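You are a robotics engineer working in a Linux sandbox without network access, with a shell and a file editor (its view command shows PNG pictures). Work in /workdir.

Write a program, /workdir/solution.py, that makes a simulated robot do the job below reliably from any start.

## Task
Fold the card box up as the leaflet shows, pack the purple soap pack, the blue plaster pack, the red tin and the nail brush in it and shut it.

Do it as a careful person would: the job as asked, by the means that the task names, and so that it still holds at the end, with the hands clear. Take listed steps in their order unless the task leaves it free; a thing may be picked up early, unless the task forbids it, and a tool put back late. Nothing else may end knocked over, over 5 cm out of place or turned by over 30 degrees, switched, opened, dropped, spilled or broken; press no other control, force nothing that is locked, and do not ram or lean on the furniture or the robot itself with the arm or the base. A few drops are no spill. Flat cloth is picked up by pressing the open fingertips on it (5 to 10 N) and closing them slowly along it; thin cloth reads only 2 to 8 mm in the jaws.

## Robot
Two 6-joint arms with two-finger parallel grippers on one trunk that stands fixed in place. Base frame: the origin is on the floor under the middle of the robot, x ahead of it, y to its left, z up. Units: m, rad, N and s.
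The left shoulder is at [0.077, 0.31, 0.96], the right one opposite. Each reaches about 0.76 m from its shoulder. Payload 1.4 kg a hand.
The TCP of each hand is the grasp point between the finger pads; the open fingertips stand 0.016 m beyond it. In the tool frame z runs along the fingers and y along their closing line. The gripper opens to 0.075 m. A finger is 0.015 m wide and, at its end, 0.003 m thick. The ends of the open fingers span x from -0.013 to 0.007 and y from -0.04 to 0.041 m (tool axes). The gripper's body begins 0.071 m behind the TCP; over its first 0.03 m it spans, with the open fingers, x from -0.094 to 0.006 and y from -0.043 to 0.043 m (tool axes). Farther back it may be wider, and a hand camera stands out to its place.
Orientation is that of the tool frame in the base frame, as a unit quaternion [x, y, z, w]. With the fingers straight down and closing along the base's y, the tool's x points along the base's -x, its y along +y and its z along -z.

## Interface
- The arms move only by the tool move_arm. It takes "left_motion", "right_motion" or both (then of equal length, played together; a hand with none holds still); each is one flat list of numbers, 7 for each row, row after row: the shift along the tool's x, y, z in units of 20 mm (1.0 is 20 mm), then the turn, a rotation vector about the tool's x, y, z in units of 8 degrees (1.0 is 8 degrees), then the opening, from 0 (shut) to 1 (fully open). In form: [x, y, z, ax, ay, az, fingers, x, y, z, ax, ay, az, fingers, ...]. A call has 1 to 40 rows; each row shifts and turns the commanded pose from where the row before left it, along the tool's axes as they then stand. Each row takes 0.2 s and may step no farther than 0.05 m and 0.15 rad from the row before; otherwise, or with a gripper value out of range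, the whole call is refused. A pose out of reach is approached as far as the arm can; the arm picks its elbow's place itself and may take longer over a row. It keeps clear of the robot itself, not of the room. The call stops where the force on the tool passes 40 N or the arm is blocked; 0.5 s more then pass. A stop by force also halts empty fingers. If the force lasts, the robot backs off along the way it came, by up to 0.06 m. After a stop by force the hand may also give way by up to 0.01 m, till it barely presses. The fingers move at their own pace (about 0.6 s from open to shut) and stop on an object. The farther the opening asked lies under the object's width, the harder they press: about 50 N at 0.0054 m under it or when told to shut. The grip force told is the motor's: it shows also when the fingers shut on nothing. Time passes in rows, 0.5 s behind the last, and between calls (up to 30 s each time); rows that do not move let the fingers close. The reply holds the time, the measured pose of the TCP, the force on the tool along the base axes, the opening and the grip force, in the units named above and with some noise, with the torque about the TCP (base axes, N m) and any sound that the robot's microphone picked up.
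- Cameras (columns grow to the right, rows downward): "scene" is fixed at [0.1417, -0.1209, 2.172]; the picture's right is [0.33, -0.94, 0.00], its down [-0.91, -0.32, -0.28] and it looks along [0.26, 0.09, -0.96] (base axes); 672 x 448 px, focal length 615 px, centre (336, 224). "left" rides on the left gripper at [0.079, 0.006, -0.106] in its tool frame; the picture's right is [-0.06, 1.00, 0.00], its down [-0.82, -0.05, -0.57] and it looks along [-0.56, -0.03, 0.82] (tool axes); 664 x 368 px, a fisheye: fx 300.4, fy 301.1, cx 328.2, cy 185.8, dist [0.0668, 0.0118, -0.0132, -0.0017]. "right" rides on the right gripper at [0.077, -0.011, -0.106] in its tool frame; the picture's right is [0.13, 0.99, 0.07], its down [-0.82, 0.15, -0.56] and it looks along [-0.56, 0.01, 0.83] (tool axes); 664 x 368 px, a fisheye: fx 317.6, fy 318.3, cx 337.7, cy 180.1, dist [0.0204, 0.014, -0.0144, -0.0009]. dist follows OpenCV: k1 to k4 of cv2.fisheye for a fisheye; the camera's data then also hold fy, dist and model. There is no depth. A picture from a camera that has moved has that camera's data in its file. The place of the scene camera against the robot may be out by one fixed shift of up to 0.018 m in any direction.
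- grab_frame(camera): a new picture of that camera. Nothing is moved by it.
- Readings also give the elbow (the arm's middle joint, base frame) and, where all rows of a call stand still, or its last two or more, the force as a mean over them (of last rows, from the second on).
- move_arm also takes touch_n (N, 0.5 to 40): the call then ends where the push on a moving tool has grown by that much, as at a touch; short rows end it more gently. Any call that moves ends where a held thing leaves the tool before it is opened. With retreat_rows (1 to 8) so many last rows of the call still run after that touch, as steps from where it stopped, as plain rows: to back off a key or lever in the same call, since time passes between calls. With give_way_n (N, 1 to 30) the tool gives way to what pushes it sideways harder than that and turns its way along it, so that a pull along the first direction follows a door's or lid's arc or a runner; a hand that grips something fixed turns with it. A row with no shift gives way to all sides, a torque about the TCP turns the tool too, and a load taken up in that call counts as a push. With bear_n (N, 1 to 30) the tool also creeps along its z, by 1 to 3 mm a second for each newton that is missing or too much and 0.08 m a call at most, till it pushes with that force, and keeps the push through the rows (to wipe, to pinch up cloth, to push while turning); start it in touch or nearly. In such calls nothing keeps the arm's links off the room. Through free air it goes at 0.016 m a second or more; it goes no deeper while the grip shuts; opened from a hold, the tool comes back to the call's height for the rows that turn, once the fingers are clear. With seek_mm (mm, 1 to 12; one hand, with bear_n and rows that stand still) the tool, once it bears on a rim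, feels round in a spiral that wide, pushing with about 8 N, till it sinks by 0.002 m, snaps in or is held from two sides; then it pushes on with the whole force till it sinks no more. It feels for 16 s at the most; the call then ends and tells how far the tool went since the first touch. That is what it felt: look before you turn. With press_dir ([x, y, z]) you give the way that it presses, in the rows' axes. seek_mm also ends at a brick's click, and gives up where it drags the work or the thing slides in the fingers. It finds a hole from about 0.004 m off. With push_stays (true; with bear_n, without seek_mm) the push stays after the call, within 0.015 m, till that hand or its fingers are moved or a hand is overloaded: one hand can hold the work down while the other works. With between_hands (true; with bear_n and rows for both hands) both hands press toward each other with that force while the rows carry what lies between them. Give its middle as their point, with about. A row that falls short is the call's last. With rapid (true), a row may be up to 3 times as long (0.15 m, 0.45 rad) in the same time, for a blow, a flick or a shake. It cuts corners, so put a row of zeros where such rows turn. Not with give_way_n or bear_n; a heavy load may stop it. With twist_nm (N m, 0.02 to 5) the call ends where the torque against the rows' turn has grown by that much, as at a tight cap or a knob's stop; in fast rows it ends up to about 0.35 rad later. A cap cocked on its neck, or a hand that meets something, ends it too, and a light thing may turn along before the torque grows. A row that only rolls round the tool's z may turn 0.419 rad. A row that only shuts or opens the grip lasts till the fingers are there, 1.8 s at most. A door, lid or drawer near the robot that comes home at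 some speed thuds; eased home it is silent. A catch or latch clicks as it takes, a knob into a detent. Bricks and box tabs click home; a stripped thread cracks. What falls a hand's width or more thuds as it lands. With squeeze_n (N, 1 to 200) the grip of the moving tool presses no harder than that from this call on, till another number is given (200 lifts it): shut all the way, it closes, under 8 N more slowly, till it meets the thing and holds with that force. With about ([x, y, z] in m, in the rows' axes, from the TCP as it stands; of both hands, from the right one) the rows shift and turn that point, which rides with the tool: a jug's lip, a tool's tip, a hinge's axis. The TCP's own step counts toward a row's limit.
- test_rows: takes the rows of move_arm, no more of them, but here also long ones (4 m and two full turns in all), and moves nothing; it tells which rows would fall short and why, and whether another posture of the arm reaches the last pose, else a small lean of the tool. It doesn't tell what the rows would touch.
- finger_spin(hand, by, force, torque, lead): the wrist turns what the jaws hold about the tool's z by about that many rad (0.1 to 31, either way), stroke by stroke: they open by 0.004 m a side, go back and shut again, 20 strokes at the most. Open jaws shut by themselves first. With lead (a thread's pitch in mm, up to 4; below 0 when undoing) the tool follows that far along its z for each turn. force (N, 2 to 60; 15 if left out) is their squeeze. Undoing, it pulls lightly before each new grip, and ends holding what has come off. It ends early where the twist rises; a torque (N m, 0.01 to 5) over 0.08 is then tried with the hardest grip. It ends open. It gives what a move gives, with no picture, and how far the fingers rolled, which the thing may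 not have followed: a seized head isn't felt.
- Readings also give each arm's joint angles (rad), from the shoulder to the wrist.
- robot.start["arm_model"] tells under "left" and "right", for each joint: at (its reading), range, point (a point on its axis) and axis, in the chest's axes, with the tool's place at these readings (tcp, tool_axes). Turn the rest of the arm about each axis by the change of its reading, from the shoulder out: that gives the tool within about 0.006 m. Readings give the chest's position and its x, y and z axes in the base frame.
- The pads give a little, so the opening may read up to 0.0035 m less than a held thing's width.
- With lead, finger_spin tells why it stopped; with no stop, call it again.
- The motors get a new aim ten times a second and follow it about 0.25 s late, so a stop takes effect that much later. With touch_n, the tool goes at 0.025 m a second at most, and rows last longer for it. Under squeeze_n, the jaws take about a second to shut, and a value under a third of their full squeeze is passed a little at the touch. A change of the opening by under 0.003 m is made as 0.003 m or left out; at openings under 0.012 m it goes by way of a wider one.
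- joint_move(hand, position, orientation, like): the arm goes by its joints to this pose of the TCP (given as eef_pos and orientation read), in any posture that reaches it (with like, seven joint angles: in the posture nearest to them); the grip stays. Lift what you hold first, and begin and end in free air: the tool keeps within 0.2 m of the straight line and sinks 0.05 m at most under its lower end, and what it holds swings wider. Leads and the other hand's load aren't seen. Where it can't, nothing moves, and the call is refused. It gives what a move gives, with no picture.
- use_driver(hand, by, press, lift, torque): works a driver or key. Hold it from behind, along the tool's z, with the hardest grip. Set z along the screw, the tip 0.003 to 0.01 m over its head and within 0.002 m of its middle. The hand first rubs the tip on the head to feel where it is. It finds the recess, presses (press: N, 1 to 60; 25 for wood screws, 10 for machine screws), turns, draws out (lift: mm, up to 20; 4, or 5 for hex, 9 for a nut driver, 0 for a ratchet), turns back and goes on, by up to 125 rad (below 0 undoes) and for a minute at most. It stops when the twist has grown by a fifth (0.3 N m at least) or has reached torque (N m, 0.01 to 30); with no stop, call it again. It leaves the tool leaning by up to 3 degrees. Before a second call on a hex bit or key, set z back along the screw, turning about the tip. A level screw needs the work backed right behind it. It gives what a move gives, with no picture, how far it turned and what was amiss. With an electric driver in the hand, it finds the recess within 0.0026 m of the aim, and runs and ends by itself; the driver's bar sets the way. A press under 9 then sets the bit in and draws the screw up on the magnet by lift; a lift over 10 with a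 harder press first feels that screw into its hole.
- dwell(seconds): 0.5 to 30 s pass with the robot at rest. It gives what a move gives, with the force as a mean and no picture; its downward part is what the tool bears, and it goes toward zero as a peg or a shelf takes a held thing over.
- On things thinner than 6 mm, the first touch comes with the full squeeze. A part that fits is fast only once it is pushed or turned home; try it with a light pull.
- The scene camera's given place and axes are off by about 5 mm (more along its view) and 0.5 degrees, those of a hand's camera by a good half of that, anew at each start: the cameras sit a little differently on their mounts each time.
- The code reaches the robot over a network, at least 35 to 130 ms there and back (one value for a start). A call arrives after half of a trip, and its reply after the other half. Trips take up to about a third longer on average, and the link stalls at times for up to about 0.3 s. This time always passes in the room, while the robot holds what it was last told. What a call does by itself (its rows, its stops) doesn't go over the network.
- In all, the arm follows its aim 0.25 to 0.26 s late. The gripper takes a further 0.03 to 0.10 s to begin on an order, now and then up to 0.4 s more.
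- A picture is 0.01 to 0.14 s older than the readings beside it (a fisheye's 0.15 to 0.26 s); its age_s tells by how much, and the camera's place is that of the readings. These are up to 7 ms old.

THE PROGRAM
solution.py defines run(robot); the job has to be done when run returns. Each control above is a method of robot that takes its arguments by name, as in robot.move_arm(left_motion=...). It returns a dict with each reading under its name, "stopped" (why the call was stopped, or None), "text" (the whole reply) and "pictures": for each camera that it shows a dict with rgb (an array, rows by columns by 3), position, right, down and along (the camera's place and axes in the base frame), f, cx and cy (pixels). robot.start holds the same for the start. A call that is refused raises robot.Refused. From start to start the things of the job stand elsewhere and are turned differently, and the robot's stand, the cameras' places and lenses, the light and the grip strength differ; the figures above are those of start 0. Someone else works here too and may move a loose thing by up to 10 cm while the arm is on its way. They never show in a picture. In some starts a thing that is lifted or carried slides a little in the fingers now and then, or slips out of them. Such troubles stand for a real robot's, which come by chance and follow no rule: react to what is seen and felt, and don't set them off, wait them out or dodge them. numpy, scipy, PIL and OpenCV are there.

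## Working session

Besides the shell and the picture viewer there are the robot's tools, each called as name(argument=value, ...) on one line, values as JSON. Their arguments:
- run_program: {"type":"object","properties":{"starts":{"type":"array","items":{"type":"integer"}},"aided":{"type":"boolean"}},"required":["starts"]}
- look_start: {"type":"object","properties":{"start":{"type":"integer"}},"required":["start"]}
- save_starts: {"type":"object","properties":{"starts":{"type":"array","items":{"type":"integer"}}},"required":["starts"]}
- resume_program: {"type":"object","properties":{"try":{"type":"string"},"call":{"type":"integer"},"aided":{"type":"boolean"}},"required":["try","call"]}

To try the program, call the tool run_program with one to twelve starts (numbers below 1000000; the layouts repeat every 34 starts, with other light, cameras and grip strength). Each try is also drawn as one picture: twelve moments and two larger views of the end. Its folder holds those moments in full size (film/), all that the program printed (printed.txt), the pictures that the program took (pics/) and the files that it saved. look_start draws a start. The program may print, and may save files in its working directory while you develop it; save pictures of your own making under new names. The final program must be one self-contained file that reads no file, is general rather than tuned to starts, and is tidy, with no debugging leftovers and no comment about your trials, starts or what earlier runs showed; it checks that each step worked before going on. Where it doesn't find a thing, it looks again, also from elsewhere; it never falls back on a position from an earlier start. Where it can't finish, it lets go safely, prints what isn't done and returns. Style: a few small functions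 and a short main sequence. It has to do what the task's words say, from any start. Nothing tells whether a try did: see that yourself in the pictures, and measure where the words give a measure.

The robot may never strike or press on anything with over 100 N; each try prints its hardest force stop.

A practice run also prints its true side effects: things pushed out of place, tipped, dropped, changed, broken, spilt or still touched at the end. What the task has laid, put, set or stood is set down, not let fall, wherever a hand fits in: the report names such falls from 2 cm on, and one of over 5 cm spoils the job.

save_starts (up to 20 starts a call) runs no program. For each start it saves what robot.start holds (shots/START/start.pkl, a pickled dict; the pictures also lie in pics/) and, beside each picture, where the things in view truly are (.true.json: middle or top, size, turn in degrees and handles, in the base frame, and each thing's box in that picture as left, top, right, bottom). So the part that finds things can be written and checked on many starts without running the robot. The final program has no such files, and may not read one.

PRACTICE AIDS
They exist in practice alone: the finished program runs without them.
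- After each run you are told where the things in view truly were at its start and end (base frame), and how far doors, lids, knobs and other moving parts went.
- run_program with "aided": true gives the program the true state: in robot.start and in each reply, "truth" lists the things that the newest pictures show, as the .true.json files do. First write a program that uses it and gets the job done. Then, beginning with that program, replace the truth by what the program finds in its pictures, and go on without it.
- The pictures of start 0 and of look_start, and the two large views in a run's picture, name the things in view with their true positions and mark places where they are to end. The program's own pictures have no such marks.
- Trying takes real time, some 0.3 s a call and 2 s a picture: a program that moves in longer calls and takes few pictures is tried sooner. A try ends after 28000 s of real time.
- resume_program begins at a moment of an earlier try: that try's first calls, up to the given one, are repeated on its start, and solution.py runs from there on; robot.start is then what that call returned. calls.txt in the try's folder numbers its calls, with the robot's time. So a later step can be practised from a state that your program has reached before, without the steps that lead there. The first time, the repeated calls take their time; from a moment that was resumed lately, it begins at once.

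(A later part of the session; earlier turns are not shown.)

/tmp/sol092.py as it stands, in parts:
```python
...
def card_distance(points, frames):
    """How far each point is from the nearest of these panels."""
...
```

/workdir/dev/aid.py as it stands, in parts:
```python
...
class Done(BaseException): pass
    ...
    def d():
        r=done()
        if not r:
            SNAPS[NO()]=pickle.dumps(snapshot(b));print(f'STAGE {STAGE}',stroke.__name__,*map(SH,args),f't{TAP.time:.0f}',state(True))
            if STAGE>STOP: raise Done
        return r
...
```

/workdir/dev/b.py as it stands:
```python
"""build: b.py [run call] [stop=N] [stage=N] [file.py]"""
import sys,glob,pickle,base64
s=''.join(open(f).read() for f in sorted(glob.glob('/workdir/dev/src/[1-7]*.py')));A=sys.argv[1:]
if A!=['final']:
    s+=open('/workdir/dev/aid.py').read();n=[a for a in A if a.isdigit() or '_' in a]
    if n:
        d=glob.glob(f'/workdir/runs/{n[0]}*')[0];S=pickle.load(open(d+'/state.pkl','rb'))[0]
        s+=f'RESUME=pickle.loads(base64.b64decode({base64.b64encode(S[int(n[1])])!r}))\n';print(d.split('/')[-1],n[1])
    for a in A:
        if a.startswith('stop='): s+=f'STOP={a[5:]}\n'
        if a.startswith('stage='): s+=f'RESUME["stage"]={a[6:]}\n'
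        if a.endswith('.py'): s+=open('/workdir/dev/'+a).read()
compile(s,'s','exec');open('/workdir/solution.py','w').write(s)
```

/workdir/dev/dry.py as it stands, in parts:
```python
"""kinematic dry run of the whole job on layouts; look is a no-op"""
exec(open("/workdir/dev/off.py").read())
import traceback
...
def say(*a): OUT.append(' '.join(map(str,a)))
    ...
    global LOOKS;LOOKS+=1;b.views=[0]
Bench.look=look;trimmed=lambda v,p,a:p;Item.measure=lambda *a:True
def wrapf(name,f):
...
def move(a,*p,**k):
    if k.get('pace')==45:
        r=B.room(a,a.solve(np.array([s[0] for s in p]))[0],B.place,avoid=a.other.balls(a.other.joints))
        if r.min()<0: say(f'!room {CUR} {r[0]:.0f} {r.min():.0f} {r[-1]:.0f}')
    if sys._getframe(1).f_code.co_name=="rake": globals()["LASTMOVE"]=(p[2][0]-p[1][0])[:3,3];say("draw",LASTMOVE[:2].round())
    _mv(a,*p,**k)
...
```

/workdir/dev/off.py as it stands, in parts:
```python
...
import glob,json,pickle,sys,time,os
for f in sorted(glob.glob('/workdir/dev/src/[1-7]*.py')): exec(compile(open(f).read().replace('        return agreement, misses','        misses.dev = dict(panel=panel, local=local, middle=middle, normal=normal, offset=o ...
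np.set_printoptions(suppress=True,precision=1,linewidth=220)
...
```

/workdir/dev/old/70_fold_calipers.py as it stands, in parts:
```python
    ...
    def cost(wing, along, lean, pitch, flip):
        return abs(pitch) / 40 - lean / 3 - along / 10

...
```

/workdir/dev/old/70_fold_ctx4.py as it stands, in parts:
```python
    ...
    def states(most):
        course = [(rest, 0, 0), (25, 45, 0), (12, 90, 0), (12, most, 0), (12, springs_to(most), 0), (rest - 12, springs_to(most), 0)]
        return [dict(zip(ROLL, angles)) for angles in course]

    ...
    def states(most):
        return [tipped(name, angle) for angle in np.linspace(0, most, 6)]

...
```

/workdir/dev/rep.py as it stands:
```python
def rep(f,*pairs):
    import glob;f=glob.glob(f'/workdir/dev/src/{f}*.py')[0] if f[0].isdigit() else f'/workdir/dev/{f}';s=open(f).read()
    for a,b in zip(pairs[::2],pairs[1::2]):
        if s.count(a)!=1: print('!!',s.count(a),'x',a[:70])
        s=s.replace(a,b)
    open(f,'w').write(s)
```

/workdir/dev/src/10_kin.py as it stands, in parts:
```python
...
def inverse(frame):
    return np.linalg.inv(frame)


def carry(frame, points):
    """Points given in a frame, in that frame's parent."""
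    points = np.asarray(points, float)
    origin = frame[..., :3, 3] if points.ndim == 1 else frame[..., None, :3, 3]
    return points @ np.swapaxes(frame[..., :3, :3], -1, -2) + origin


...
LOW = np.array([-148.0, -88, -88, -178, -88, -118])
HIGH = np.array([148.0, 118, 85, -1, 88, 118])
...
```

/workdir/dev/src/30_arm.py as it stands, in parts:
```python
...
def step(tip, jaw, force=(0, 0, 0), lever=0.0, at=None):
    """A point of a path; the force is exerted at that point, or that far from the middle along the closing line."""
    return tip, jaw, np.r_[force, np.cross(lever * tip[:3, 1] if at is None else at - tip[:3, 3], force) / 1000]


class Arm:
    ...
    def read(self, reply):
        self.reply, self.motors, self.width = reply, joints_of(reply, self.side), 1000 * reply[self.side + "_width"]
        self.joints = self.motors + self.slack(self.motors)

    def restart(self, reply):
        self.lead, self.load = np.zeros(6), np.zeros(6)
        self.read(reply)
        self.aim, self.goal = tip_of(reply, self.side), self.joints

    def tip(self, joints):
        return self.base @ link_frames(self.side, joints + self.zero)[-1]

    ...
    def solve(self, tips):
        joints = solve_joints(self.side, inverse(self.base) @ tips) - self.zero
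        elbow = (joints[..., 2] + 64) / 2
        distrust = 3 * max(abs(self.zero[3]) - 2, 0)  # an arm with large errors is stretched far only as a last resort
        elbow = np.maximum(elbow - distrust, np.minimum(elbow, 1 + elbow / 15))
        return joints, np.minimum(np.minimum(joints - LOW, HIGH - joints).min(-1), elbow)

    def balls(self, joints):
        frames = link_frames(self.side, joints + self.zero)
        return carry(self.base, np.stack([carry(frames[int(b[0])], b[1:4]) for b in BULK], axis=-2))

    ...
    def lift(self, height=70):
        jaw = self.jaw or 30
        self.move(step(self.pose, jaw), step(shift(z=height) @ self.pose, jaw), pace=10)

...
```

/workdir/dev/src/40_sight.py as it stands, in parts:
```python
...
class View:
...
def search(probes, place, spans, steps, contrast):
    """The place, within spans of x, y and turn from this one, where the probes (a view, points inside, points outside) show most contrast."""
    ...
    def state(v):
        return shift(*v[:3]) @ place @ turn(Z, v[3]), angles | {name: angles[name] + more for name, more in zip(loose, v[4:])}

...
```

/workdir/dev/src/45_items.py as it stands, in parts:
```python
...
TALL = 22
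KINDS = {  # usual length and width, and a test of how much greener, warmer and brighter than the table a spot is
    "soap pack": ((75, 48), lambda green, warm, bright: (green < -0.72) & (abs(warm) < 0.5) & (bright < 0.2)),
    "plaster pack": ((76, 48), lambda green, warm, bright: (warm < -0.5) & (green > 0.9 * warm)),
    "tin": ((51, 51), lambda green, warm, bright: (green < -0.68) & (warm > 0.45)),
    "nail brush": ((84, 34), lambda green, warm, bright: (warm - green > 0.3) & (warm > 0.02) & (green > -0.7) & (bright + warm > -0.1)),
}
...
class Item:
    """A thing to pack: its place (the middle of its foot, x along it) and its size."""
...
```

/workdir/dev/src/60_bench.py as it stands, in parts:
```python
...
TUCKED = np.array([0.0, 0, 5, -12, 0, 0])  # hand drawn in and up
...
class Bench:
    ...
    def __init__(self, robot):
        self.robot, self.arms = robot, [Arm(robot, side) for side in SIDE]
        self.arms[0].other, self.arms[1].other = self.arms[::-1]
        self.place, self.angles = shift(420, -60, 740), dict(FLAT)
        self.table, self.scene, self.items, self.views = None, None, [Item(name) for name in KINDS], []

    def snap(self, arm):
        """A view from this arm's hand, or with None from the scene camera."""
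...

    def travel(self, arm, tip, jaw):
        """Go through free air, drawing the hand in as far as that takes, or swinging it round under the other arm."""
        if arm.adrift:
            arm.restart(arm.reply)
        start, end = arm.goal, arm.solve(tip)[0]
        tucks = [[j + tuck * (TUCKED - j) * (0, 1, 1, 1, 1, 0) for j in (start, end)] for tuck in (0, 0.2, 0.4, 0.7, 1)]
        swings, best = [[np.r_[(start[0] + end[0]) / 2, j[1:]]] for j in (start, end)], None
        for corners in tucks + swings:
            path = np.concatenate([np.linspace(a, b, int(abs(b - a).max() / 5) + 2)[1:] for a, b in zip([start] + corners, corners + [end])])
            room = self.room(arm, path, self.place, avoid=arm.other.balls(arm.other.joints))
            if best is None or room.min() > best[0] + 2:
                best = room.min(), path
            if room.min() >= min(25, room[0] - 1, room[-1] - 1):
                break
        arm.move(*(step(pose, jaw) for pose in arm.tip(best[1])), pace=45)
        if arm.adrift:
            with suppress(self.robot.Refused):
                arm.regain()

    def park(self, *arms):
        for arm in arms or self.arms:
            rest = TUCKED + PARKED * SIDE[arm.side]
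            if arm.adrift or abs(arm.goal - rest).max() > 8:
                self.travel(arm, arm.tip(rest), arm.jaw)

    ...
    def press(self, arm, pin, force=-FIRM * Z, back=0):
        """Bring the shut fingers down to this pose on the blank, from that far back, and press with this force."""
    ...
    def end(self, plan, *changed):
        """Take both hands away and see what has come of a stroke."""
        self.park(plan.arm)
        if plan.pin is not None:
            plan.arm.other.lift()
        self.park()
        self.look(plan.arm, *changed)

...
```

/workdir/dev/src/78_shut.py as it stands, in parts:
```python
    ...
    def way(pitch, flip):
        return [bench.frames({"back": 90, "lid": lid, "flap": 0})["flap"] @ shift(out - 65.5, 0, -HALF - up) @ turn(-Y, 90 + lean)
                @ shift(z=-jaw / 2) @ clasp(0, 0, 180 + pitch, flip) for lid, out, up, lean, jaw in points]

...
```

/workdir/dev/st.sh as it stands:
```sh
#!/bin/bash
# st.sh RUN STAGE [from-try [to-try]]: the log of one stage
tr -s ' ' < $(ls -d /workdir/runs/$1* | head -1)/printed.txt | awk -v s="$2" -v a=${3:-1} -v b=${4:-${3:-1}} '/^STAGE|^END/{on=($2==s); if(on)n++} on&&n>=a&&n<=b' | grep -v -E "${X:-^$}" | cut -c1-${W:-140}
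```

```bash
cd /workdir/dev; cat > /tmp/ed.py <<'E'
import sys
sys.path.insert(0,'/workdir/dev')
from rep import rep
s=open('/workdir/dev/src/60_bench.py').read()
a=s.index('    def travel(self');b=s.index('        if arm.adrift:\n            with suppress')
s=s[:a]+'''    def route(self, arm, end, jaw):
        """Postures on a way through free air: with the hand drawn in as far as that takes, or swung round under the other arm.
        If the best of these ways is tighter than its ends, its corners are moved about till it isn't."""
        start, other, frames = arm.goal, arm.other.balls(arm.other.joints), self.frames()

        def path(corners, stride):
            stops = [start, *corners, end]
            return np.concatenate([np.linspace(a, b, int(abs(b - a).max() / stride) + 2)[1:] for a, b in zip(stops, stops[1:])])

        def rated(corners):
            joints = path(corners, 2)
            tips = carry(inverse(self.place) @ arm.tip(joints), np.outer((0.5, -0.5), jaw * Y))
            room = np.min([self.room(arm, joints, self.place, avoid=other), *card_distance(tips, frames).T, *tips[..., 2].T - TALL], axis=0)
            return max(min(25, room[0], room[-1]) - room.min(), 0), corners

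        tucks = [[j + tuck * (TUCKED - j) * (0, 1, 1, 1, 1, 0) for j in (start, end)] for tuck in (0, 0.2, 0.4, 0.7, 1)]
        swings = [[np.r_[(start[0] + end[0]) / 2, j[1:]]] * 2 for j in (start, end)]
        best = min(map(rated, tucks + swings), key=lambda way: way[0] // 3)
        for _ in range(200):
            if best[0] > 6:
                corners = np.clip(best[1] + self.dice.normal(0, 6, (2, 6)), np.maximum(LOW, (-99, -60, -55, -150, -70, -118)), HIGH)
                best = min(best, rated(corners), key=lambda way: way[0] + (way is not best))
        return path(best[1], 5)

    def travel(self, arm, tip, jaw):
        if arm.adrift:
            arm.restart(arm.reply)
        arm.move(*(step(pose, jaw) for pose in arm.tip(self.route(arm, arm.solve(tip)[0], jaw))), pace=45)
'''+s[b:]
open('/workdir/dev/src/60_bench.py','w').write(s)
rep('60','''[Item(name) for name in KINDS], []
''','''[Item(name) for name in KINDS], []
        self.setbacks, self.dice = 0, np.random.default_rng(0)
''')
E
./py /tmp/ed.py
cat > /tmp/d.py <<'E'
src=open('/workdir/dev/dry.py').read()
off=open('/workdir/dev/off.py').read().replace(".replace('        return agreement",".replace('        for _ in range(200):','        first=best\\n        for _ in range(200):').replace('        return path(best[1], 5)','        if first[0]>6: say(f\"<{CUR} {arm.side[0]} {sys._getframe(2).f_code.co_name} {first[0]:.0f}>{best[0]:.0f} d{abs(np.subtract(first[1],best[1])).max():.0f}>\")\\n        return path(best[1], 5)').replace('        return agreement",1)
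exec(src.replace('exec(open("/workdir/dev/off.py").read())','exec(off)'))
E
(timeout 560 ./py /tmp/d.py 0 1 2 3 4 5 6 7 > /tmp/d1.txt 2>&1 &  timeout 560 ./py /tmp/d.py 8 9 10 11 12 13 14 15 16 > /tmp/d2.txt 2>&1; wait); cat /tmp/d1.txt /tmp/d2.txt
```

```text
0 24s [raise s->420,90/-166] (tin) [tip_o s+>520,60/162] [fold_ e-+>420,60/170] [fold_ e+->480,60/-174] [fold_ e-->420,60/170] [flatt s+>460,30/154] [lock_ inner>440,60/162] [tip_o back>440,60/154] [twist flap>440,60/178] [flatt w+>440,60/-174] CRASH pack soap [('pack', 141), ('check_packed', 146), ('snap', 35)] AttributeError("'Mock' object has no attribute 'grab_frame'")
1 45s (soap) (tin) [raise s+>380,-60/2] [tip_o s->460,-30/10] [fold_ e++>420,-60/10] [fold_ e-->380,-60/2] [tip_o front>420,-60/18] !room lock_ inner 51 -0 -0 !room lock_ inner -0 -0 49 [tip_o back>440,-60/26] [twist flap>420,-60/2] CRASH pack soap [('pack', 141), ('check_packed', 146), ('snap', 35)] AttributeError("'Mock' object has no attribute 'grab_frame'")
2 50s [tip_o s->460,-30/10] [fold_ e++>420,-60/10] [fold_ e-->380,-60/2] [tip_o front>420,-60/18] !room lock_ inner 51 -0 -0 !room lock_ inner -0 -0 49 [tip_o back>440,-60/26] [twist flap>420,-60/2] CRASH pack soap [('pack', 141), ('check_packed', 146), ('snap', 35)] AttributeError("'Mock' object has no attribute 'grab_frame'")
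3 32s (nail) [raise s+>400,-90/-6] [tip_o s->480,-60/18] [fold_ e++>420,-60/10] [fold_ e-->420,-60/-6] (plas) [tip_o back>420,-60/26] [twist flap>420,-60/2] [flatt w->400,-60/-14] [pack soap>440,-60/10] CRASH pack soap [('pack', 141), ('check_packed', 146), ('snap', 35)] AttributeError("'Mock' object has no attribute 'grab_frame'")
4 56s (soap) [raise s+>380,-60/2] (tin) (nail) [tip_o s->460,-60/10] <tip_o s- l park 7>5 d12> [fold_ e++>420,-60/10] [fold_ e-->380,-60/2] [tip_o front>420,-60/18] !room lock_ inner 51 -0 -0 !room lock_ inner -0 -0 49 [tip_o back>460,-60/26] [twist flap>440,-60/2] CRASH pack soap [('pack', 141), ('check_packed', 146), ('snap', 35)] AttributeError("'Mock' object has no attribute 'grab_frame'")
5 61s [raise s->380,60/178] (soap) (plas) [tip_o s+>460,30/170] [fold_ e-+>420,60/170] [fold_ e+->380,60/178] [tip_o front>420,60/162] !room lock_ inner 51 -0 -0 !room lock_ inner -0 -0 49 [tip_o back>420,60/154] [twist flap>420,60/178] [flatt w+>460,60/178] [pack soap>420,60/170] CRASH pack soap [('pack', 141), ('check_packed', 146), ('snap', 35)] AttributeError("'Mock' object has no attribute 'grab_frame'")
6 56s (soap) [raise s+>400,-90/-6] (plas) [tip_o s->460,-60/10] [fold_ e++>420,-60/10] [fold_ e-->380,-60/2] [tip_o front>420,-60/18] !room lock_ inner 51 -0 -0 !room lock_ inner -0 -0 49 [tip_o back>460,-60/34] [twist flap>420,-60/2] CRASH pack soap [('pack', 141), ('check_packed', 146), ('snap', 35)] AttributeError("'Mock' object has no attribute 'grab_frame'")
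7 33s (nail) [raise s+>400,-120/2] (soap) [tip_o s->460,-60/10] [fold_ e++>420,-60/10] [fold_ e-->420,-30/2] [tip_o back>420,-60/26] [twist flap>420,-60/2] CRASH pack soap [('pack', 141), ('check_packed', 146), ('snap', 35)] AttributeError("'Mock' object has no attribute 'grab_frame'")
8 23s [raise s->420,90/-166] (plas) [tip_o s+>500,60/154] <tip_o s+ r approach 10>5 d14> [fold_ e-+>420,60/170] [fold_ e+->460,60/-174] [fold_ e-->420,60/170] [flatt s+>460,60/162] [tip_o back>460,60/146] [twist flap>420,60/178] [flatt w+>440,60/-174] CRASH pack soap [('pack', 141), ('check_packed', 146), ('snap', 35)] AttributeError("'Mock' object has no attribute 'grab_frame'")
9 30s (tin) (nail) [raise s+>400,-90/-6] (soap) [tip_o s->460,-90/10] <tip_o s- l park 13>5 d12> [fold_ e++>420,-60/10] [fold_ e-->420,-30/2] [tip_o back>440,-60/26] [twist flap>440,-60/2] CRASH pack soap [('pack', 141), ('check_packed', 146), ('snap', 35)] AttributeError("'Mock' object has no attribute 'grab_frame'")
10 47s draw [-92.  40.] (plas) (nail) [raise s+>400,-60/-6] [tip_o s->460,-30/10] [fold_ e++>420,-60/10] [fold_ e-->380,-60/2] [tip_o front>420,-60/18] !room lock_ inner 51 -0 -0 !room lock_ inner -0 -0 49 [tip_o back>460,-60/34] [twist flap>420,-60/2] CRASH pack soap [('pack', 141), ('check_packed', 146), ('snap', 35)] AttributeError("'Mock' object has no attribute 'grab_frame'")
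11 51s (soap) [tip_o s->460,-60/10] (tin) (nail) <tip_o s- l park 7>5 d12> [fold_ e++>420,-60/10] [fold_ e-->380,-60/2] [tip_o front>420,-60/18] !room lock_ inner 51 -0 -0 !room lock_ inner -0 -0 49 [tip_o back>440,-60/26] [twist flap>420,-60/2] CRASH pack soap [('pack', 141), ('check_packed', 146), ('snap', 35)] AttributeError("'Mock' object has no attribute 'grab_frame'")
12 19s [raise s+>400,-60/-6] (soap) [tip_o s->480,-60/18] (nail) [fold_ e++>420,-60/10] [fold_ e-+>440,-60/10] [fold_ e-->440,-30/2] [tip_o back>420,-60/26] [twist flap>420,-60/2] CRASH pack soap [('pack', 141), ('check_packed', 146), ('snap', 35)] AttributeError("'Mock' object has no attribute 'grab_frame'")
13 43s (tin) [tip_o s->420,-120/18] [fold_ e-->380,-60/2] [tip_o front>420,-60/18] !room lock_ inner 51 -0 -0 !room lock_ inner -0 -0 49 [tip_o back>440,-60/26] [twist flap>420,-60/2] CRASH pack soap [('pack', 141), ('check_packed', 146), ('snap', 35)] AttributeError("'Mock' object has no attribute 'grab_frame'")
14 58s (soap) [raise s+>380,-60/2] [tip_o s->460,-90/10] (plas) <tip_o s- l park 13>5 d12> [fold_ e++>420,-60/10] [fold_ e-->380,-60/2] [tip_o front>420,-60/18] !room lock_ inner 51 -0 -0 !room lock_ inner -0 -0 49 [tip_o back>440,-60/26] [twist flap>440,-60/2] CRASH pack soap [('pack', 141), ('check_packed', 146), ('snap', 35)] AttributeError("'Mock' object has no attribute 'grab_frame'")
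15 67s (nail) [raise s->400,60/-174] (tin) [tip_o s+>460,30/170] [fold_ e-+>420,60/170] (soap) [fold_ e+->380,60/178] [tip_o front>420,60/162] !room lock_ inner 51 -0 -0 !room lock_ inner -0 -0 49 [tip_o back>420,60/154] [twist flap>420,60/178] [flatt w+>460,60/178] CRASH pack soap [('pack', 141), ('check_packed', 146), ('snap', 35)] AttributeError("'Mock' object has no attribute 'grab_frame'")
16 47s (soap) [raise s+>400,-120/2] [tip_o s->460,-90/10] <tip_o s- l park 12>5 d12> [fold_ e++>420,-60/10] [fold_ e-->380,-60/2] [tip_o front>420,-60/18] !room lock_ inner 51 -0 -0 !room lock_ inner -0 -0 49 [tip_o back>440,-60/26] [twist flap>440,-60/2] CRASH pack soap [('pack', 141), ('check_packed', 146), ('snap', 35)] AttributeError("'Mock' object has no attribute 'grab_frame'")
```

```bash
cd /workdir/dev; cat > /tmp/ed.py <<'E'
import sys
sys.path.insert(0,'/workdir/dev')
from rep import rep
rep('60','''        for _ in range(200):
            if best[0] > 6:
                corners = np.clip(best[1] + self.dice.normal(0, 6, (2, 6)), np.maximum(LOW, (-99, -60, -55, -150, -70, -118)), HIGH)
                best = min(best, rated(corners), key=lambda way: way[0] + (way is not best))
''','''        for change in self.dice.normal(0, 6, (200, 2, 6)):
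            if best[0] > 4 and arm.solve(arm.tip(best[1] + change))[1].min() > 0:
                best = min(best, rated(best[1] + change), key=lambda way: way[0] + (way is not best))
''','''    def lid_arm(self):
''','''    def whims(self, count):
        """Chance additions to so many costs, once a step has gone wrong repeatedly, so that it is tried in other ways."""
        return np.clip(self.setbacks - 1, 0, 3) * self.dice.normal(size=count)

    def lid_arm(self):
''','''np.array([cost(*option) for option in options])
''','''[cost(*option) for option in options] + self.whims(len(options))
''','''        best = 0, None
        for tried, place in''','''        remote, best = remote + 20 * self.whims(len(places)), (0, None)
        for tried, place in''')
rep('79','''    for _ in range(10):
        if done():''','''    for bench.setbacks in range(10):
        if done():''')
E
./py /tmp/ed.py; sed -i 's/^Bench.look=look;/def check_packed(b,it): it.packed=True\nBench.look=look;/' dry.py; ./py b.py 108_start408 191 stop=3
```

```text
108_start408 191
```

resume_program(try="108_start408", call=191, aided=true)

```text
start 408: the program ran to its end; ended at 488 s after 45 calls; force stops 0; side effects: none; picture: runs/109_start408/film.png
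truly, at the start (base frame, m): card box middle [0.513, -0.048, 0.739], turned 149.0 degrees; purple soap pack middle [0.472, 0.4, 0.749], turned -174.0 degrees; card box inside top [0.512, -0.05, 0.74], turned 149.0 degrees; blue plaster pack middle [0.566, -0.459, 0.747], turned 21.0 degrees; red tin middle [0.585, -0.35, 0.748], turned 84.0 degrees; nail brush middle [0.613, 0.372, 0.749], turned 67.0 degrees; card box lid flap middle [0.356, -0.311, 0.739], turned to 0.0 degrees (shut 90.0, open 0.0); card box lid middle [0.406, -0.228, 0.739], turned to -0.0 degrees (shut 90.0, open 0.0); card box right lid wing middle [0.308, -0.173, 0.739], turned to 0.0 degrees (shut 90.0, open 0.0); card box left lid wing middle [0.5, -0.288, 0.739], turned to 0.0 degrees (shut 90.0, open 0.0)
truly, at the end (base frame, m): card box middle [0.479, 0.065, 0.739], turned 147.0 degrees; purple soap pack middle [0.472, 0.4, 0.749], turned -174.0 degrees; card box inside top [0.479, 0.063, 0.74], turned 147.0 degrees; blue plaster pack middle [0.566, -0.459, 0.747], turned 21.0 degrees; red tin middle [0.585, -0.35, 0.748], turned 84.0 degrees; nail brush middle [0.613, 0.372, 0.749], turned 67.0 degrees; card box right front ear middle [0.443, 0.216, 0.758], turned to 0.0 degrees (shut 90.0, open 0.0); card box lid flap middle [0.313, -0.193, 0.739], turned to 0.0 degrees (shut 90.0, open 0.0); card box right side middle [0.384, 0.126, 0.758], turned to 50.3 degrees (shut 90.0, open 0.0); card box left lid wing middle [0.458, -0.174, 0.739], turned to 0.0 degrees (shut 90.0, open 0.0)
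truly, parts that move: card box lid flap turns from 90 (shut) to 0 (open) degrees: 0 at the start, 0 to 0 on the way, 0 at the end; card box lid turns from 90 (shut) to 0 (open) degrees: -0 at the start, -0.4 to 0.1 on the way, -0.4 at the end; card box right lid wing turns from 90 (shut) to 0 (open) degrees: 0 at the start, 0 to 0 on the way, -0 at the end; card box left lid wing turns from 90 (shut) to 0 (open) degrees: 0 at the start, 0 to 0 on the way, 0 at the end; card box right front ear turns from 90 (shut) to 0 (open) degrees: -0 at the start, -0.1 to -0 on the way, 0 at the end; card box right side turns from 90 (shut) to 0 (open) degrees: 0 at the start, 0 to 87.9 on the way, 50.3 at the end; card box inner wall turns from 90 (shut) to 0 (open) degrees: -0 at the start, -0 to -0 on the way, 0 at the end; card box back wall turns from 90 (shut) to 0 (open) degrees: -0 at the start, -0.8 to -0 on the way, -0 at the end
```

```bash
cd /workdir/dev; W=200 ./st.sh 109_start408 3 1 3
```

```text
STAGE 3 tip_over s+ t361 #193 box=405,82/-175 s-=83 e-+=-1 e--=-1
 SLIDE 413,85/-174 > 500,60/146
 chose __init__ r s- -40 30 -1 sc14 0s
 travel #194 soap=472,400,749/-174 plas=566,-459,747/21 tin=585,-350,748/84 nail=613,372,749/67 |r -98,66,64 e3,1,-4 F0,0,2 w39.0
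 look #198 moved -2,1/-0 z747.7 err -4,1/0.0 0s
 take #199 |r -98,43,23 e3,3,-3 F0,0,1 w39.0
 grip #200 box=409,83/-175 s-=90 |r -100,42,24 e1,2,-2 F0,0,0 w2.0
 lead #201 box=491,59/146 s-=89 |r -129,127,24 e2,0,-2 F-1,0,-1 w2.0
 release #202 s-=83 |r -98,63,66 e0,-1,-3 F0,0,0 w30.0
 look #207 moved 1,-1/1 z747.8 err -3,2/-0.3 0s
 chose __init__ l s- 0 0 -1 sc7 pin 115,30,2 36s
 look #212 moved 0,-1/-0 z747.1 err -3,1/-0.0 1s
 take #213 |l -105,-5,14 e2,-5,-1 F-2,1,-3 w54.8
 grip #214 box=503,51/146 s-=112 |l -109,-5,16 e-3,-5,0 F-1,1,-2 w2.0
 look #220 moved -4,4/0 z748.0 BAD err 8,4/0.0 s-=86(112) 1s
 press #221 |r 115,33,10 e0,3,-3 F0,-1,0 w1.4
 press #222 box=503,51/146t1 |r 115,28,5 e1,-2,3 F-1,-1,-13 w0.4
 lead #224 box=425,103/133t88 ba=-1 s+=88 s-=52 |l 92,-2,203 e0,-2,-1 F-2,1,-5 w2.0
 lead #226 box=471,73/146t53 s+=53 e++=1 s-=77 |l -18,-4,164 e-4,-4,1 F0,1,-2 w2.0
 lift #227 box=461,80/147t49 s+=51 s-=78 |r 115,29,71 e0,2,-5 F-1,-1,-2 w1.4
 lead #229 box=490,60/146 ba=0 s+=50 s-=111 |l -87,-5,12 e4,-5,-3 F-1,1,-3 w2.0
 release #230 box=488,60/146 s-=110 |l -86,-4,10 e4,-4,-5 F-1,1,-2 w3.0
 release #231 box=479,65/147 s-=83 |l -69,1,67 e-1,1,-3 F1,0,1 w30.2
 look #236 moved 14,-2/1 z747.4 s+~47 w+~-1 s-~84 err -6,0/-0.0 1s
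```

```bash
cd /workdir/dev; cat > /tmp/t.py <<'E'
import glob,re
for f in sorted(glob.glob('/workdir/runs/09*/printed.txt')):
    t=open(f).read()
    for m in re.finditer(r'STAGE 3 tip_over (s[+-]).*?(?=STAGE|END)',t,re.S):
        L=m[0].split('\n');k=[i for i,l in enumerate(L) if l.startswith('  press')]
        if not k: continue
        lk=[l for l in L[:k[0]] if l.startswith(' look')];w=re.escape(m[1]);tr=[int(x) for x in re.findall(' '+w+r'=(\d+)(?![\d(])',m[0])] or [0]
        print(f[14:26],m[1],*[re.search(r'err .*',l)[0][4:-3]+' |' for l in lk[-2:]],max(tr),tr[-1])
E
./py /tmp/t.py
```

```text
090_start103 s- 0,1/0.2  | 1,0/0.2  | 87 50
090_start104 s- -1,1/-0.0  | -1,2/0.2  | 81 48
090_start109 s- 0,2/-0.0  | 1,2/-0.1  | 22 15
090_start110 s+ 0,0/-0.2  | 106 62
090_start126 s- 1,1/0.4  | 1,2/0.3  | 23 16
091_start102 s+ -3,0/-0.1  | -2,0/-0.4 s-=83(112) | 85 49
091_start109 s- 0,1/-0.0  | 1,2/-0.0 s+=82(111) | 85 49
091_start112 s- 0,-1/0.1  | -2,-2/-0.0 s+=84(112) | 84 48
091_start114 s- 2,1/0.2  | 0,0/0.2 s+=82(111) | 86 49
091_start117 s+ 0,-1/0.2  | 1,-1/0.2 s-=84(112) | 81 46
091_start126 s- 0,-2/0.0  | 0,-2/-0.1 s+=83(112) | 85 49
092_start102 s+ 0,0/-0.1  | 2,-2/0.0 s-=83(111) | 77 51
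092_start113 s- -1,0/-0.2  | -2,0/-0.0 s+=83(112) | 86 49
092_start115 s- 1,3/0.4  | -2,-1/-0.1 s+=83(112) | 74 43
092_start128 s- -1,-2/-0.1  | -1,0/-0.0 s+=83(111) | 85 49
092_start131 s- 0,-2/-0.2  | 0,-1/0.0 s+=83(111) | 86 49
095_start102 s+ -3,0/-0.2  | 0,1/-0.1 s-=83(112) | 86 49
095_start112 s- -1,0/0.3  | -2,-1/0.1 s+=85(112) | 82 47
095_start116 s- 1,-3/0.1  | -3,-1/-0.0 s+=85(111) | 86 50
095_start131 s- 0,-2/-0.1  | -6,-2/-1.1 s+=92(112) | 87 50
095_start160 s- 0,-2/0.2  | 0,-1/0.2 s+=82(111) | 86 49
098_start121 s- 0,0/-0.0  | -1,1/0.2 s+=84(111) | 85 49
098_start122 s- -1,-1/-0.1  | -2,1/0.1 s+=86(111) | 85 49
098_start123 s- 1,3/0.2  | -7,-2/-0.2 s+=99(112) | 68 35
098_start123 s- 2,2/0.1 s-=0(35) | -10,5/-1.0 s+=94(112) s-=0(35) | 87 50
098_start125 s- -2,-1/0.1  | -3,-1/-0.1 s+=83(111) | 91 53
098_start127 s- 0,2/0.1  | -1,1/-0.1 s+=84(112) | 86 49
098_start153 s- -1,-2/0.1  | -2,-1/-0.0 s+=83(112) | 86 49
099_start132 s- 0,-2/-0.5  | 0,-1/-0.2 s+=84(112) | 86 49
099_start133 s- -1,0/-0.8  | -1,2/-0.6 s+=82(112) | 86 49
099_start134 s- 0,-2/-0.1  | -1,0/0.2 s+=83(111) | 84 48
099_start135 s- 0,-1/0.1  | -1,-3/0.1 s+=82(112) | 85 49
```

```bash
cd /workdir/dev; cat > /tmp/ed.py <<'E'
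import sys
sys.path.insert(0,'/workdir/dev')
from rep import rep
rep('10','from contextlib import suppress','from contextlib import contextmanager, suppress')
rep('60','''    def wait(self, seconds):
''','''    @contextmanager
    def held(self, state):
        """For as long as a hand holds the blank in this state."""
        angles, self.angles = self.angles, self.angles | state
        try:
            yield
        finally:
            self.angles = angles

    def wait(self, seconds):
''')
rep('70','''        angles, self.bench.angles = self.bench.angles, self.bench.angles | state
        try:
            self.arm.other.lift()
            self.bench.park(self.arm.other)
        finally:
            self.bench.angles, self.plan = angles, self.plan._replace(pin=None)
''','''        self.plan = self.plan._replace(pin=None)
        with self.bench.held(state):
            self.arm.other.lift()
            self.bench.park(self.arm.other)
''')
rep('72','''        bench.press(grasp.arm.other, grasp.plan.pin)
''','''        with bench.held(grasp.states[0]):
            bench.press(grasp.arm.other, grasp.plan.pin)
''')
E
./py /tmp/ed.py; ./py b.py; cat sum.py
```

```text
"""short summary of the runs with this prefix"""
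import sys,glob,re,os
R=sorted(glob.glob('/workdir/runs/*'));P=sys.argv[1] if len(sys.argv)>1 else os.path.basename(R[-1])[:3]
for d in glob.glob(f'/workdir/runs/{P}*'):
    print('==',os.path.basename(d));o='';seen=set();last=None;bad=None;prev=None
    for l in open(d+'/printed.txt'):
        l=' '.join(l.split()) if l[:1]!=' ' else ' '+' '.join(l.split());w=l.split()
        if l.startswith('STAGE'):
            no=next(x for x in w if x[0]=='#');v=next((x for x in w[4:] if x.startswith(w[3]+'=')),'')
            o+=f' {w[1]}{no}' if w[1]!=last else f' AGAIN({w[2]} {v}){no}';last=w[1]
        elif 'SLIDE' in l: o+='s'
        elif 'ASIDE' in l: o+='a'
        elif 'TRIM' in l: o+='T('+w[1]+')'
        elif 'BAD' in l:
            k=tuple(re.findall(r'(\S+)=\S+\(',l[l.index('BAD'):]))
            if k!=bad: o+=f' [{w[1]} {l[l.index("BAD")+8:][:60]}]'
            bad=k
        elif '>>' in l:
            if 'left the tool' not in l and 'click' not in l: o+=' <'+re.sub(r'out of reach, approached as far as the arm can|the arm |; the commanded.*| and [\d.]+ rad','',l[4:])[:90]+'>'
        elif re.match('END|CRASH',l): o+='\n'+l[:330]
        elif re.match('[a-zT]',l):
            if l!=prev: o+=' !'+l.split(': ',1)[-1][:60]+'!'
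            prev=l
    print(o)
```

run_program(starts=[442,428,429,431,432,433], aided=true)

```text
start 442: the program ran to its end; ended at 2089 s after 919 calls; force stops 0; side effects: none; picture: runs/110_start442/film.png
truly, at the start (base frame, m): card box middle [0.513, -0.048, 0.739], turned 149.0 degrees; purple soap pack middle [0.472, 0.4, 0.749], turned -174.0 degrees; card box inside top [0.512, -0.05, 0.74], turned 149.0 degrees; blue plaster pack middle [0.566, -0.459, 0.747], turned 21.0 degrees; red tin middle [0.585, -0.35, 0.748], turned 84.0 degrees; nail brush middle [0.613, 0.372, 0.749], turned 67.0 degrees; card box lid flap middle [0.356, -0.311, 0.739], turned to 0.0 degrees (shut 90.0, open 0.0); card box right side middle [0.408, 0.015, 0.739], turned to 0.0 degrees (shut 90.0, open 0.0); card box right front ear middle [0.463, 0.107, 0.739], turned to -0.0 degrees (shut 90.0, open 0.0); card box right back ear middle [0.354, -0.077, 0.739], turned to 0.0 degrees (shut 90.0, open 0.0); card box lid middle [0.406, -0.228, 0.739], turned to -0.0 degrees (shut 90.0, open 0.0); card box right lid wing middle [0.308, -0.173, 0.739], turned to 0.0 degrees (shut 90.0, open 0.0); card box left lid wing middle [0.5, -0.288, 0.739], turned to 0.0 degrees (shut 90.0, open 0.0); card box front wall middle [0.568, 0.044, 0.739], turned to -0.0 degrees (shut 90.0, open 0.0); card box wall top middle [0.583, 0.069, 0.739], turned to -0.0 degrees (shut 90.0, open 0.0); card box back wall middle [0.458, -0.14, 0.739], turned to -0.0 degrees (shut 90.0, open 0.0)
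truly, at the end (base frame, m): card box wall top middle [0.42, 0.133, 0.79], turned to 80.1 degrees (shut 90.0, open 0.0); card box front wall middle [0.42, 0.136, 0.764], turned to 89.5 degrees (shut 90.0, open 0.0); card box inner wall middle [0.421, 0.129, 0.766], turned to 99.0 degrees (shut 90.0, open 0.0)
truly, parts that move: card box lid flap turns from 90 (shut) to 0 (open) degrees: 0 at the start, -0.1 to 103.9 on the way, 85.1 at the end; card box right side turns from 90 (shut) to 0 (open) degrees: 0 at the start, 0 to 142.4 on the way, 91.3 at the end; card box right front ear turns from 90 (shut) to 0 (open) degrees: -0 at the start, -13.1 to 138 on the way, 89.6 at the end; card box right back ear turns from 90 (shut) to 0 (open) degrees: 0 at the start, -13.4 to 153.6 on the way, 89.5 at the end; card box lid turns from 90 (shut) to 0 (open) degrees: -0 at the start, -3 to 94.7 on the way, 94.7 at the end; card box right lid wing turns from 90 (shut) to 0 (open) degrees: 0 at the start, 0 to 172 on the way, 103.1 at the end; card box left lid wing turns from 90 (shut) to 0 (open) degrees: 0 at the start, 0 to 172 on the way, 103.4 at the end; card box front wall turns from 90 (shut) to 0 (open) degrees: -0 at the start, -0 to 89.9 on the way, 89.5 at the end

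start 428: the program ran to its end; ended at 1815 s after 779 calls; force stops 0; side effects: none; picture: runs/110_start428/film.png
truly, at the start (base frame, m): card box middle [0.394, -0.087, 0.735], turned -5.0 degrees; purple soap pack middle [0.582, 0.311, 0.744], turned -35.0 degrees; card box inside top [0.394, -0.085, 0.736], turned -5.0 degrees; blue plaster pack middle [0.374, -0.417, 0.743], turned 160.0 degrees; red tin middle [0.357, 0.355, 0.744], turned -2.0 degrees; nail brush middle [0.444, -0.497, 0.744], turned -8.0 degrees; card box wall top middle [0.381, -0.222, 0.735], turned to -0.0 degrees (shut 90.0, open 0.0); card box front wall middle [0.384, -0.194, 0.735], turned to -0.0 degrees (shut 90.0, open 0.0); card box inner wall middle [0.378, -0.251, 0.735], turned to -0.0 degrees (shut 90.0, open 0.0); card box left front ear middle [0.262, -0.182, 0.735], turned to -0.0 degrees (shut 90.0, open 0.0); card box left side middle [0.272, -0.075, 0.735], turned to -0.0 degrees (shut 90.0, open 0.0); card box right front ear middle [0.505, -0.205, 0.735], turned to -0.0 degrees (shut 90.0, open 0.0); card box right side middle [0.516, -0.098, 0.735], turned to 0.0 degrees (shut 90.0, open 0.0); card box lid flap middle [0.423, 0.219, 0.735], turned to 0.0 degrees (shut 90.0, open 0.0); card box back wall middle [0.404, 0.02, 0.735], turned to -0.0 degrees (shut 90.0, open 0.0); card box left back ear middle [0.283, 0.031, 0.735], turned to 0.0 degrees (shut 90.0, open 0.0)
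truly, at the end (base frame, m): card box inside top [0.412, -0.086, 0.736], turned 5.0 degrees; card box wall top middle [0.419, -0.166, 0.786], turned to 81.2 degrees (shut 90.0, open 0.0); card box front wall middle [0.419, -0.17, 0.76], turned to 89.5 degrees (shut 90.0, open 0.0); card box inner wall middle [0.419, -0.162, 0.762], turned to 97.9 degrees (shut 90.0, open 0.0)
truly, parts that move: card box wall top turns from 90 (shut) to 0 (open) degrees: -0 at the start, -0 to 100.4 on the way, 81.2 at the end; card box front wall turns from 90 (shut) to 0 (open) degrees: -0 at the start, -0 to 89.9 on the way, 89.5 at the end; card box inner wall turns from 90 (shut) to 0 (open) degrees: -0 at the start, -0 to 108.6 on the way, 97.9 at the end; card box left front ear turns from 90 (shut) to 0 (open) degrees: -0 at the start, -27.9 to 145.2 on the way, 89.6 at the end; card box left side turns from 90 (shut) to 0 (open) degrees: -0 at the start, -0 to 146.6 on the way, 90.7 at the end; card box right front ear turns from 90 (shut) to 0 (open) degrees: -0 at the start, -6.7 to 138.4 on the way, 89.6 at the end; card box right side turns from 90 (shut) to 0 (open) degrees: 0 at the start, 0 to 139.1 on the way, 88.8 at the end; card box lid flap turns from 90 (shut) to 0 (open) degrees: 0 at the start, 0 to 101.2 on the way, 85 at the end

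start 429: the program ran to its end; ended at 1773 s after 768 calls; force stops 0; side effects: none; picture: runs/110_start429/film.png
truly, at the start (base frame, m): card box middle [0.384, -0.207, 0.738], turned 26.0 degrees; purple soap pack middle [0.503, -0.506, 0.748], turned -80.0 degrees; card box inside top [0.383, -0.206, 0.74], turned 26.0 degrees; blue plaster pack middle [0.403, 0.216, 0.747], turned 63.0 degrees; red tin middle [0.334, -0.467, 0.747], turned 102.0 degrees; nail brush middle [0.603, 0.111, 0.749], turned -116.0 degrees; card box left side middle [0.273, -0.26, 0.738], turned to 0.0 degrees (shut 90.0, open 0.0); card box left front ear middle [0.32, -0.357, 0.738], turned to -0.0 degrees (shut 90.0, open 0.0); card box left back ear middle [0.228, -0.163, 0.738], turned to 0.0 degrees (shut 90.0, open 0.0); card box front wall middle [0.43, -0.304, 0.738], turned to -0.0 degrees (shut 90.0, open 0.0); card box back wall middle [0.337, -0.11, 0.738], turned to -0.0 degrees (shut 90.0, open 0.0); card box wall top middle [0.442, -0.33, 0.738], turned to -0.0 degrees (shut 90.0, open 0.0); card box inner wall middle [0.455, -0.356, 0.738], turned to -0.0 degrees (shut 90.0, open 0.0); card box left lid wing middle [0.191, -0.064, 0.738], turned to 0.0 degrees (shut 90.0, open 0.0); card box right side middle [0.494, -0.155, 0.738], turned to 0.0 degrees (shut 90.0, open 0.0); card box lid middle [0.294, -0.018, 0.738], turned to -0.0 degrees (shut 90.0, open 0.0)
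truly, at the end (base frame, m): card box middle [0.424, -0.058, 0.738], turned 16.0 degrees; card box wall top middle [0.445, -0.134, 0.79], turned to 81.9 degrees (shut 90.0, open 0.0); card box front wall middle [0.446, -0.137, 0.764], turned to 89.5 degrees (shut 90.0, open 0.0)
truly, parts that move: card box left side turns from 90 (shut) to 0 (open) degrees: 0 at the start, 0 to 148.4 on the way, 91.2 at the end; card box left front ear turns from 90 (shut) to 0 (open) degrees: -0 at the start, -35.2 to 146.3 on the way, 89.6 at the end; card box left back ear turns from 90 (shut) to 0 (open) degrees: 0 at the start, -35.1 to 152.8 on the way, 89.5 at the end; card box front wall turns from 90 (shut) to 0 (open) degrees: -0 at the start, -0 to 89.9 on the way, 89.5 at the end; card box back wall turns from 90 (shut) to 0 (open) degrees: -0 at the start, -1.7 to 90.5 on the way, 87.7 at the end; card box wall top turns from 90 (shut) to 0 (open) degrees: -0 at the start, -0 to 101.3 on the way, 81.9 at the end; card box inner wall turns from 90 (shut) to 0 (open) degrees: -0 at the start, -0 to 109.1 on the way, 97.2 at the end; card box left lid wing turns from 90 (shut) to 0 (open) degrees: 0 at the start, 0 to 172 on the way, 103.3 at the end

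start 431: the program ran to its end; ended at 1815 s after 786 calls; force stops 0; side effects: none; picture: runs/110_start431/film.png
truly, at the start (base frame, m): card box middle [0.364, -0.043, 0.742], turned -42.0 degrees; purple soap pack middle [0.631, -0.402, 0.752], turned -116.0 degrees; card box inside top [0.365, -0.041, 0.743], turned -42.0 degrees; blue plaster pack middle [0.373, -0.419, 0.75], turned -138.0 degrees; red tin middle [0.716, 0.259, 0.75], turned 158.0 degrees; nail brush middle [0.325, 0.267, 0.751], turned -11.0 degrees; card box left side middle [0.272, 0.039, 0.742], turned to 0.0 degrees (shut 90.0, open 0.0); card box left back ear middle [0.343, 0.118, 0.742], turned to 0.0 degrees (shut 90.0, open 0.0); card box left front ear middle [0.201, -0.042, 0.742], turned to -0.0 degrees (shut 90.0, open 0.0); card box back wall middle [0.435, 0.038, 0.742], turned to -0.0 degrees (shut 90.0, open 0.0); card box front wall middle [0.292, -0.123, 0.742], turned to -0.0 degrees (shut 90.0, open 0.0); card box wall top middle [0.273, -0.144, 0.742], turned to -0.0 degrees (shut 90.0, open 0.0); card box left lid wing middle [0.421, 0.19, 0.742], turned to 0.0 degrees (shut 90.0, open 0.0); card box inner wall middle [0.254, -0.166, 0.742], turned to -0.0 degrees (shut 90.0, open 0.0); card box lid middle [0.503, 0.114, 0.742], turned to 0.0 degrees (shut 90.0, open 0.0); card box right side middle [0.455, -0.124, 0.742], turned to 0.0 degrees (shut 90.0, open 0.0)
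truly, at the end (base frame, m): card box wall top middle [0.395, -0.129, 0.793], turned to 80.3 degrees (shut 90.0, open 0.0); card box front wall middle [0.394, -0.132, 0.767], turned to 89.5 degrees (shut 90.0, open 0.0)
truly, parts that move: card box left side turns from 90 (shut) to 0 (open) degrees: 0 at the start, 0 to 146.1 on the way, 91.3 at the end; card box left back ear turns from 90 (shut) to 0 (open) degrees: 0 at the start, -27.8 to 162 on the way, 90.1 at the end; card box left front ear turns from 90 (shut) to 0 (open) degrees: -0 at the start, -27.9 to 146.2 on the way, 89.6 at the end; card box back wall turns from 90 (shut) to 0 (open) degrees: -0 at the start, -1.7 to 90.5 on the way, 87.7 at the end; card box front wall turns from 90 (shut) to 0 (open) degrees: -0 at the start, -0 to 90.4 on the way, 89.5 at the end; card box wall top turns from 90 (shut) to 0 (open) degrees: -0 at the start, -0 to 99.7 on the way, 80.3 at the end; card box left lid wing turns from 90 (shut) to 0 (open) degrees: 0 at the start, 0 to 172 on the way, 103.2 at the end; card box inner wall turns from 90 (shut) to 0 (open) degrees: -0 at the start, -0 to 116.6 on the way, 98.8 at the end

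start 432: the program ran to its end; ended at 2044 s after 927 calls; force stops 1, the hardest at 40 N; side effects: none; picture: runs/110_start432/film.png
truly, at the start (base frame, m): card box middle [0.476, -0.07, 0.739], turned -14.0 degrees; purple soap pack middle [0.378, -0.401, 0.749], turned -57.0 degrees; card box inside top [0.477, -0.068, 0.741], turned -14.0 degrees; blue plaster pack middle [0.72, 0.234, 0.747], turned 165.0 degrees; red tin middle [0.374, -0.516, 0.747], turned -87.0 degrees; nail brush middle [0.675, 0.044, 0.749], turned 73.0 degrees; card box left back ear middle [0.384, 0.064, 0.739], turned to 0.0 degrees (shut 90.0, open 0.0); card box left side middle [0.358, -0.04, 0.739], turned to 0.0 degrees (shut 90.0, open 0.0); card box left front ear middle [0.331, -0.144, 0.739], turned to -0.0 degrees (shut 90.0, open 0.0); card box left lid wing middle [0.421, 0.164, 0.739], turned to 0.0 degrees (shut 90.0, open 0.0); card box inner wall middle [0.435, -0.229, 0.739], turned to -0.0 degrees (shut 90.0, open 0.0); card box wall top middle [0.442, -0.202, 0.739], turned to -0.0 degrees (shut 90.0, open 0.0); card box front wall middle [0.45, -0.174, 0.739], turned to -0.0 degrees (shut 90.0, open 0.0); card box back wall middle [0.503, 0.034, 0.739], turned to -0.0 degrees (shut 90.0, open 0.0); card box lid middle [0.528, 0.133, 0.739], turned to 0.0 degrees (shut 90.0, open 0.0); card box right front ear middle [0.568, -0.204, 0.739], turned to -0.0 degrees (shut 90.0, open 0.0)
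truly, at the end (base frame, m): card box inside top [0.428, -0.085, 0.741], turned 2.0 degrees; card box wall top middle [0.43, -0.165, 0.791], turned to 81.4 degrees (shut 90.0, open 0.0); card box front wall middle [0.431, -0.169, 0.765], turned to 89.5 degrees (shut 90.0, open 0.0); card box inner wall middle [0.43, -0.162, 0.766], turned to 97.8 degrees (shut 90.0, open 0.0); card box lid flap middle [0.43, -0.157, 0.762], turned to 85.0 degrees (shut 90.0, open 0.0)
truly, parts that move: card box left back ear turns from 90 (shut) to 0 (open) degrees: 0 at the start, -27.9 to 152.2 on the way, 90.1 at the end; card box left side turns from 90 (shut) to 0 (open) degrees: 0 at the start, 0 to 146.8 on the way, 91.3 at the end; card box left front ear turns from 90 (shut) to 0 (open) degrees: -0 at the start, -28 to 142.7 on the way, 89.6 at the end; card box left lid wing turns from 90 (shut) to 0 (open) degrees: 0 at the start, 0 to 172 on the way, 103.1 at the end; card box inner wall turns from 90 (shut) to 0 (open) degrees: -0 at the start, -0.2 to 108.9 on the way, 97.8 at the end; card box wall top turns from 90 (shut) to 0 (open) degrees: -0 at the start, -0 to 100.4 on the way, 81.4 at the end; card box front wall turns from 90 (shut) to 0 (open) degrees: -0 at the start, -0 to 89.9 on the way, 89.5 at the end; card box back wall turns from 90 (shut) to 0 (open) degrees: -0 at the start, -1.7 to 90.5 on the way, 87.7 at the end

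start 433: the program ran to its end; ended at 1098 s after 575 calls; force stops 0; side effects: none; picture: runs/110_start433/film.png
truly, at the start (base frame, m): card box middle [0.433, -0.204, 0.737], turned 34.0 degrees; purple soap pack middle [0.291, -0.56, 0.746], turned -116.0 degrees; card box inside top [0.432, -0.202, 0.738], turned 34.0 degrees; blue plaster pack middle [0.331, -0.46, 0.746], turned 178.0 degrees; red tin middle [0.472, 0.105, 0.746], turned 160.0 degrees; nail brush middle [0.568, -0.035, 0.747], turned 169.0 degrees; card box left front ear middle [0.392, -0.361, 0.737], turned to -0.0 degrees (shut 90.0, open 0.0); card box left side middle [0.332, -0.272, 0.737], turned to 0.0 degrees (shut 90.0, open 0.0); card box left back ear middle [0.272, -0.183, 0.737], turned to 0.0 degrees (shut 90.0, open 0.0); card box front wall middle [0.493, -0.293, 0.737], turned to -0.0 degrees (shut 90.0, open 0.0); card box wall top middle [0.509, -0.317, 0.737], turned to -0.0 degrees (shut 90.0, open 0.0); card box lid flap middle [0.262, 0.051, 0.737], turned to 0.0 degrees (shut 90.0, open 0.0); card box inner wall middle [0.525, -0.34, 0.737], turned to -0.0 degrees (shut 90.0, open 0.0); card box right lid wing middle [0.407, 0.035, 0.737], turned to 0.0 degrees (shut 90.0, open 0.0); card box back wall middle [0.373, -0.115, 0.737], turned to -0.0 degrees (shut 90.0, open 0.0); card box left lid wing middle [0.222, -0.09, 0.737], turned to 0.0 degrees (shut 90.0, open 0.0)
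truly, at the end (base frame, m): card box middle [0.433, -0.204, 0.737], turned 34.0 degrees; purple soap pack middle [0.291, -0.56, 0.746], turned -116.0 degrees; card box inside top [0.432, -0.202, 0.738], turned 34.0 degrees; blue plaster pack middle [0.434, -0.534, 0.746], turned -180.0 degrees; red tin middle [0.528, 0.437, 0.746], turned -149.0 degrees; nail brush middle [0.63, 0.004, 0.747], turned 169.0 degrees; card box left front ear middle [0.392, -0.361, 0.737], turned to -0.0 degrees (shut 90.0, open 0.0); card box left side middle [0.332, -0.272, 0.737], turned to 0.0 degrees (shut 90.0, open 0.0); card box wall top middle [0.509, -0.317, 0.737], turned to -0.0 degrees (shut 90.0, open 0.0); card box front wall middle [0.493, -0.293, 0.737], turned to -0.0 degrees (shut 90.0, open 0.0); card box inner wall middle [0.525, -0.34, 0.737], turned to -0.0 degrees (shut 90.0, open 0.0); card box left back ear middle [0.272, -0.183, 0.737], turned to 0.0 degrees (shut 90.0, open 0.0)
truly, parts that move: card box left front ear turns from 90 (shut) to 0 (open) degrees: -0 at the start, -0 to -0 on the way, -0 at the end; card box left side turns from 90 (shut) to 0 (open) degrees: 0 at the start, 0 to 0 on the way, 0 at the end; card box left back ear turns from 90 (shut) to 0 (open) degrees: 0 at the start, 0 to 0 on the way, 0 at the end; card box front wall turns from 90 (shut) to 0 (open) degrees: -0 at the start, -0 to -0 on the way, -0 at the end; card box wall top turns from 90 (shut) to 0 (open) degrees: -0 at the start, -0 to -0 on the way, -0 at the end; card box lid flap turns from 90 (shut) to 0 (open) degrees: 0 at the start, 0 to 0 on the way, 0 at the end; card box inner wall turns from 90 (shut) to 0 (open) degrees: -0 at the start, -0 to -0 on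 the way, -0 at the end; card box right lid wing turns from 90 (shut) to 0 (open) degrees: 0 at the start, 0 to 0 on the way, 0 at the end
```

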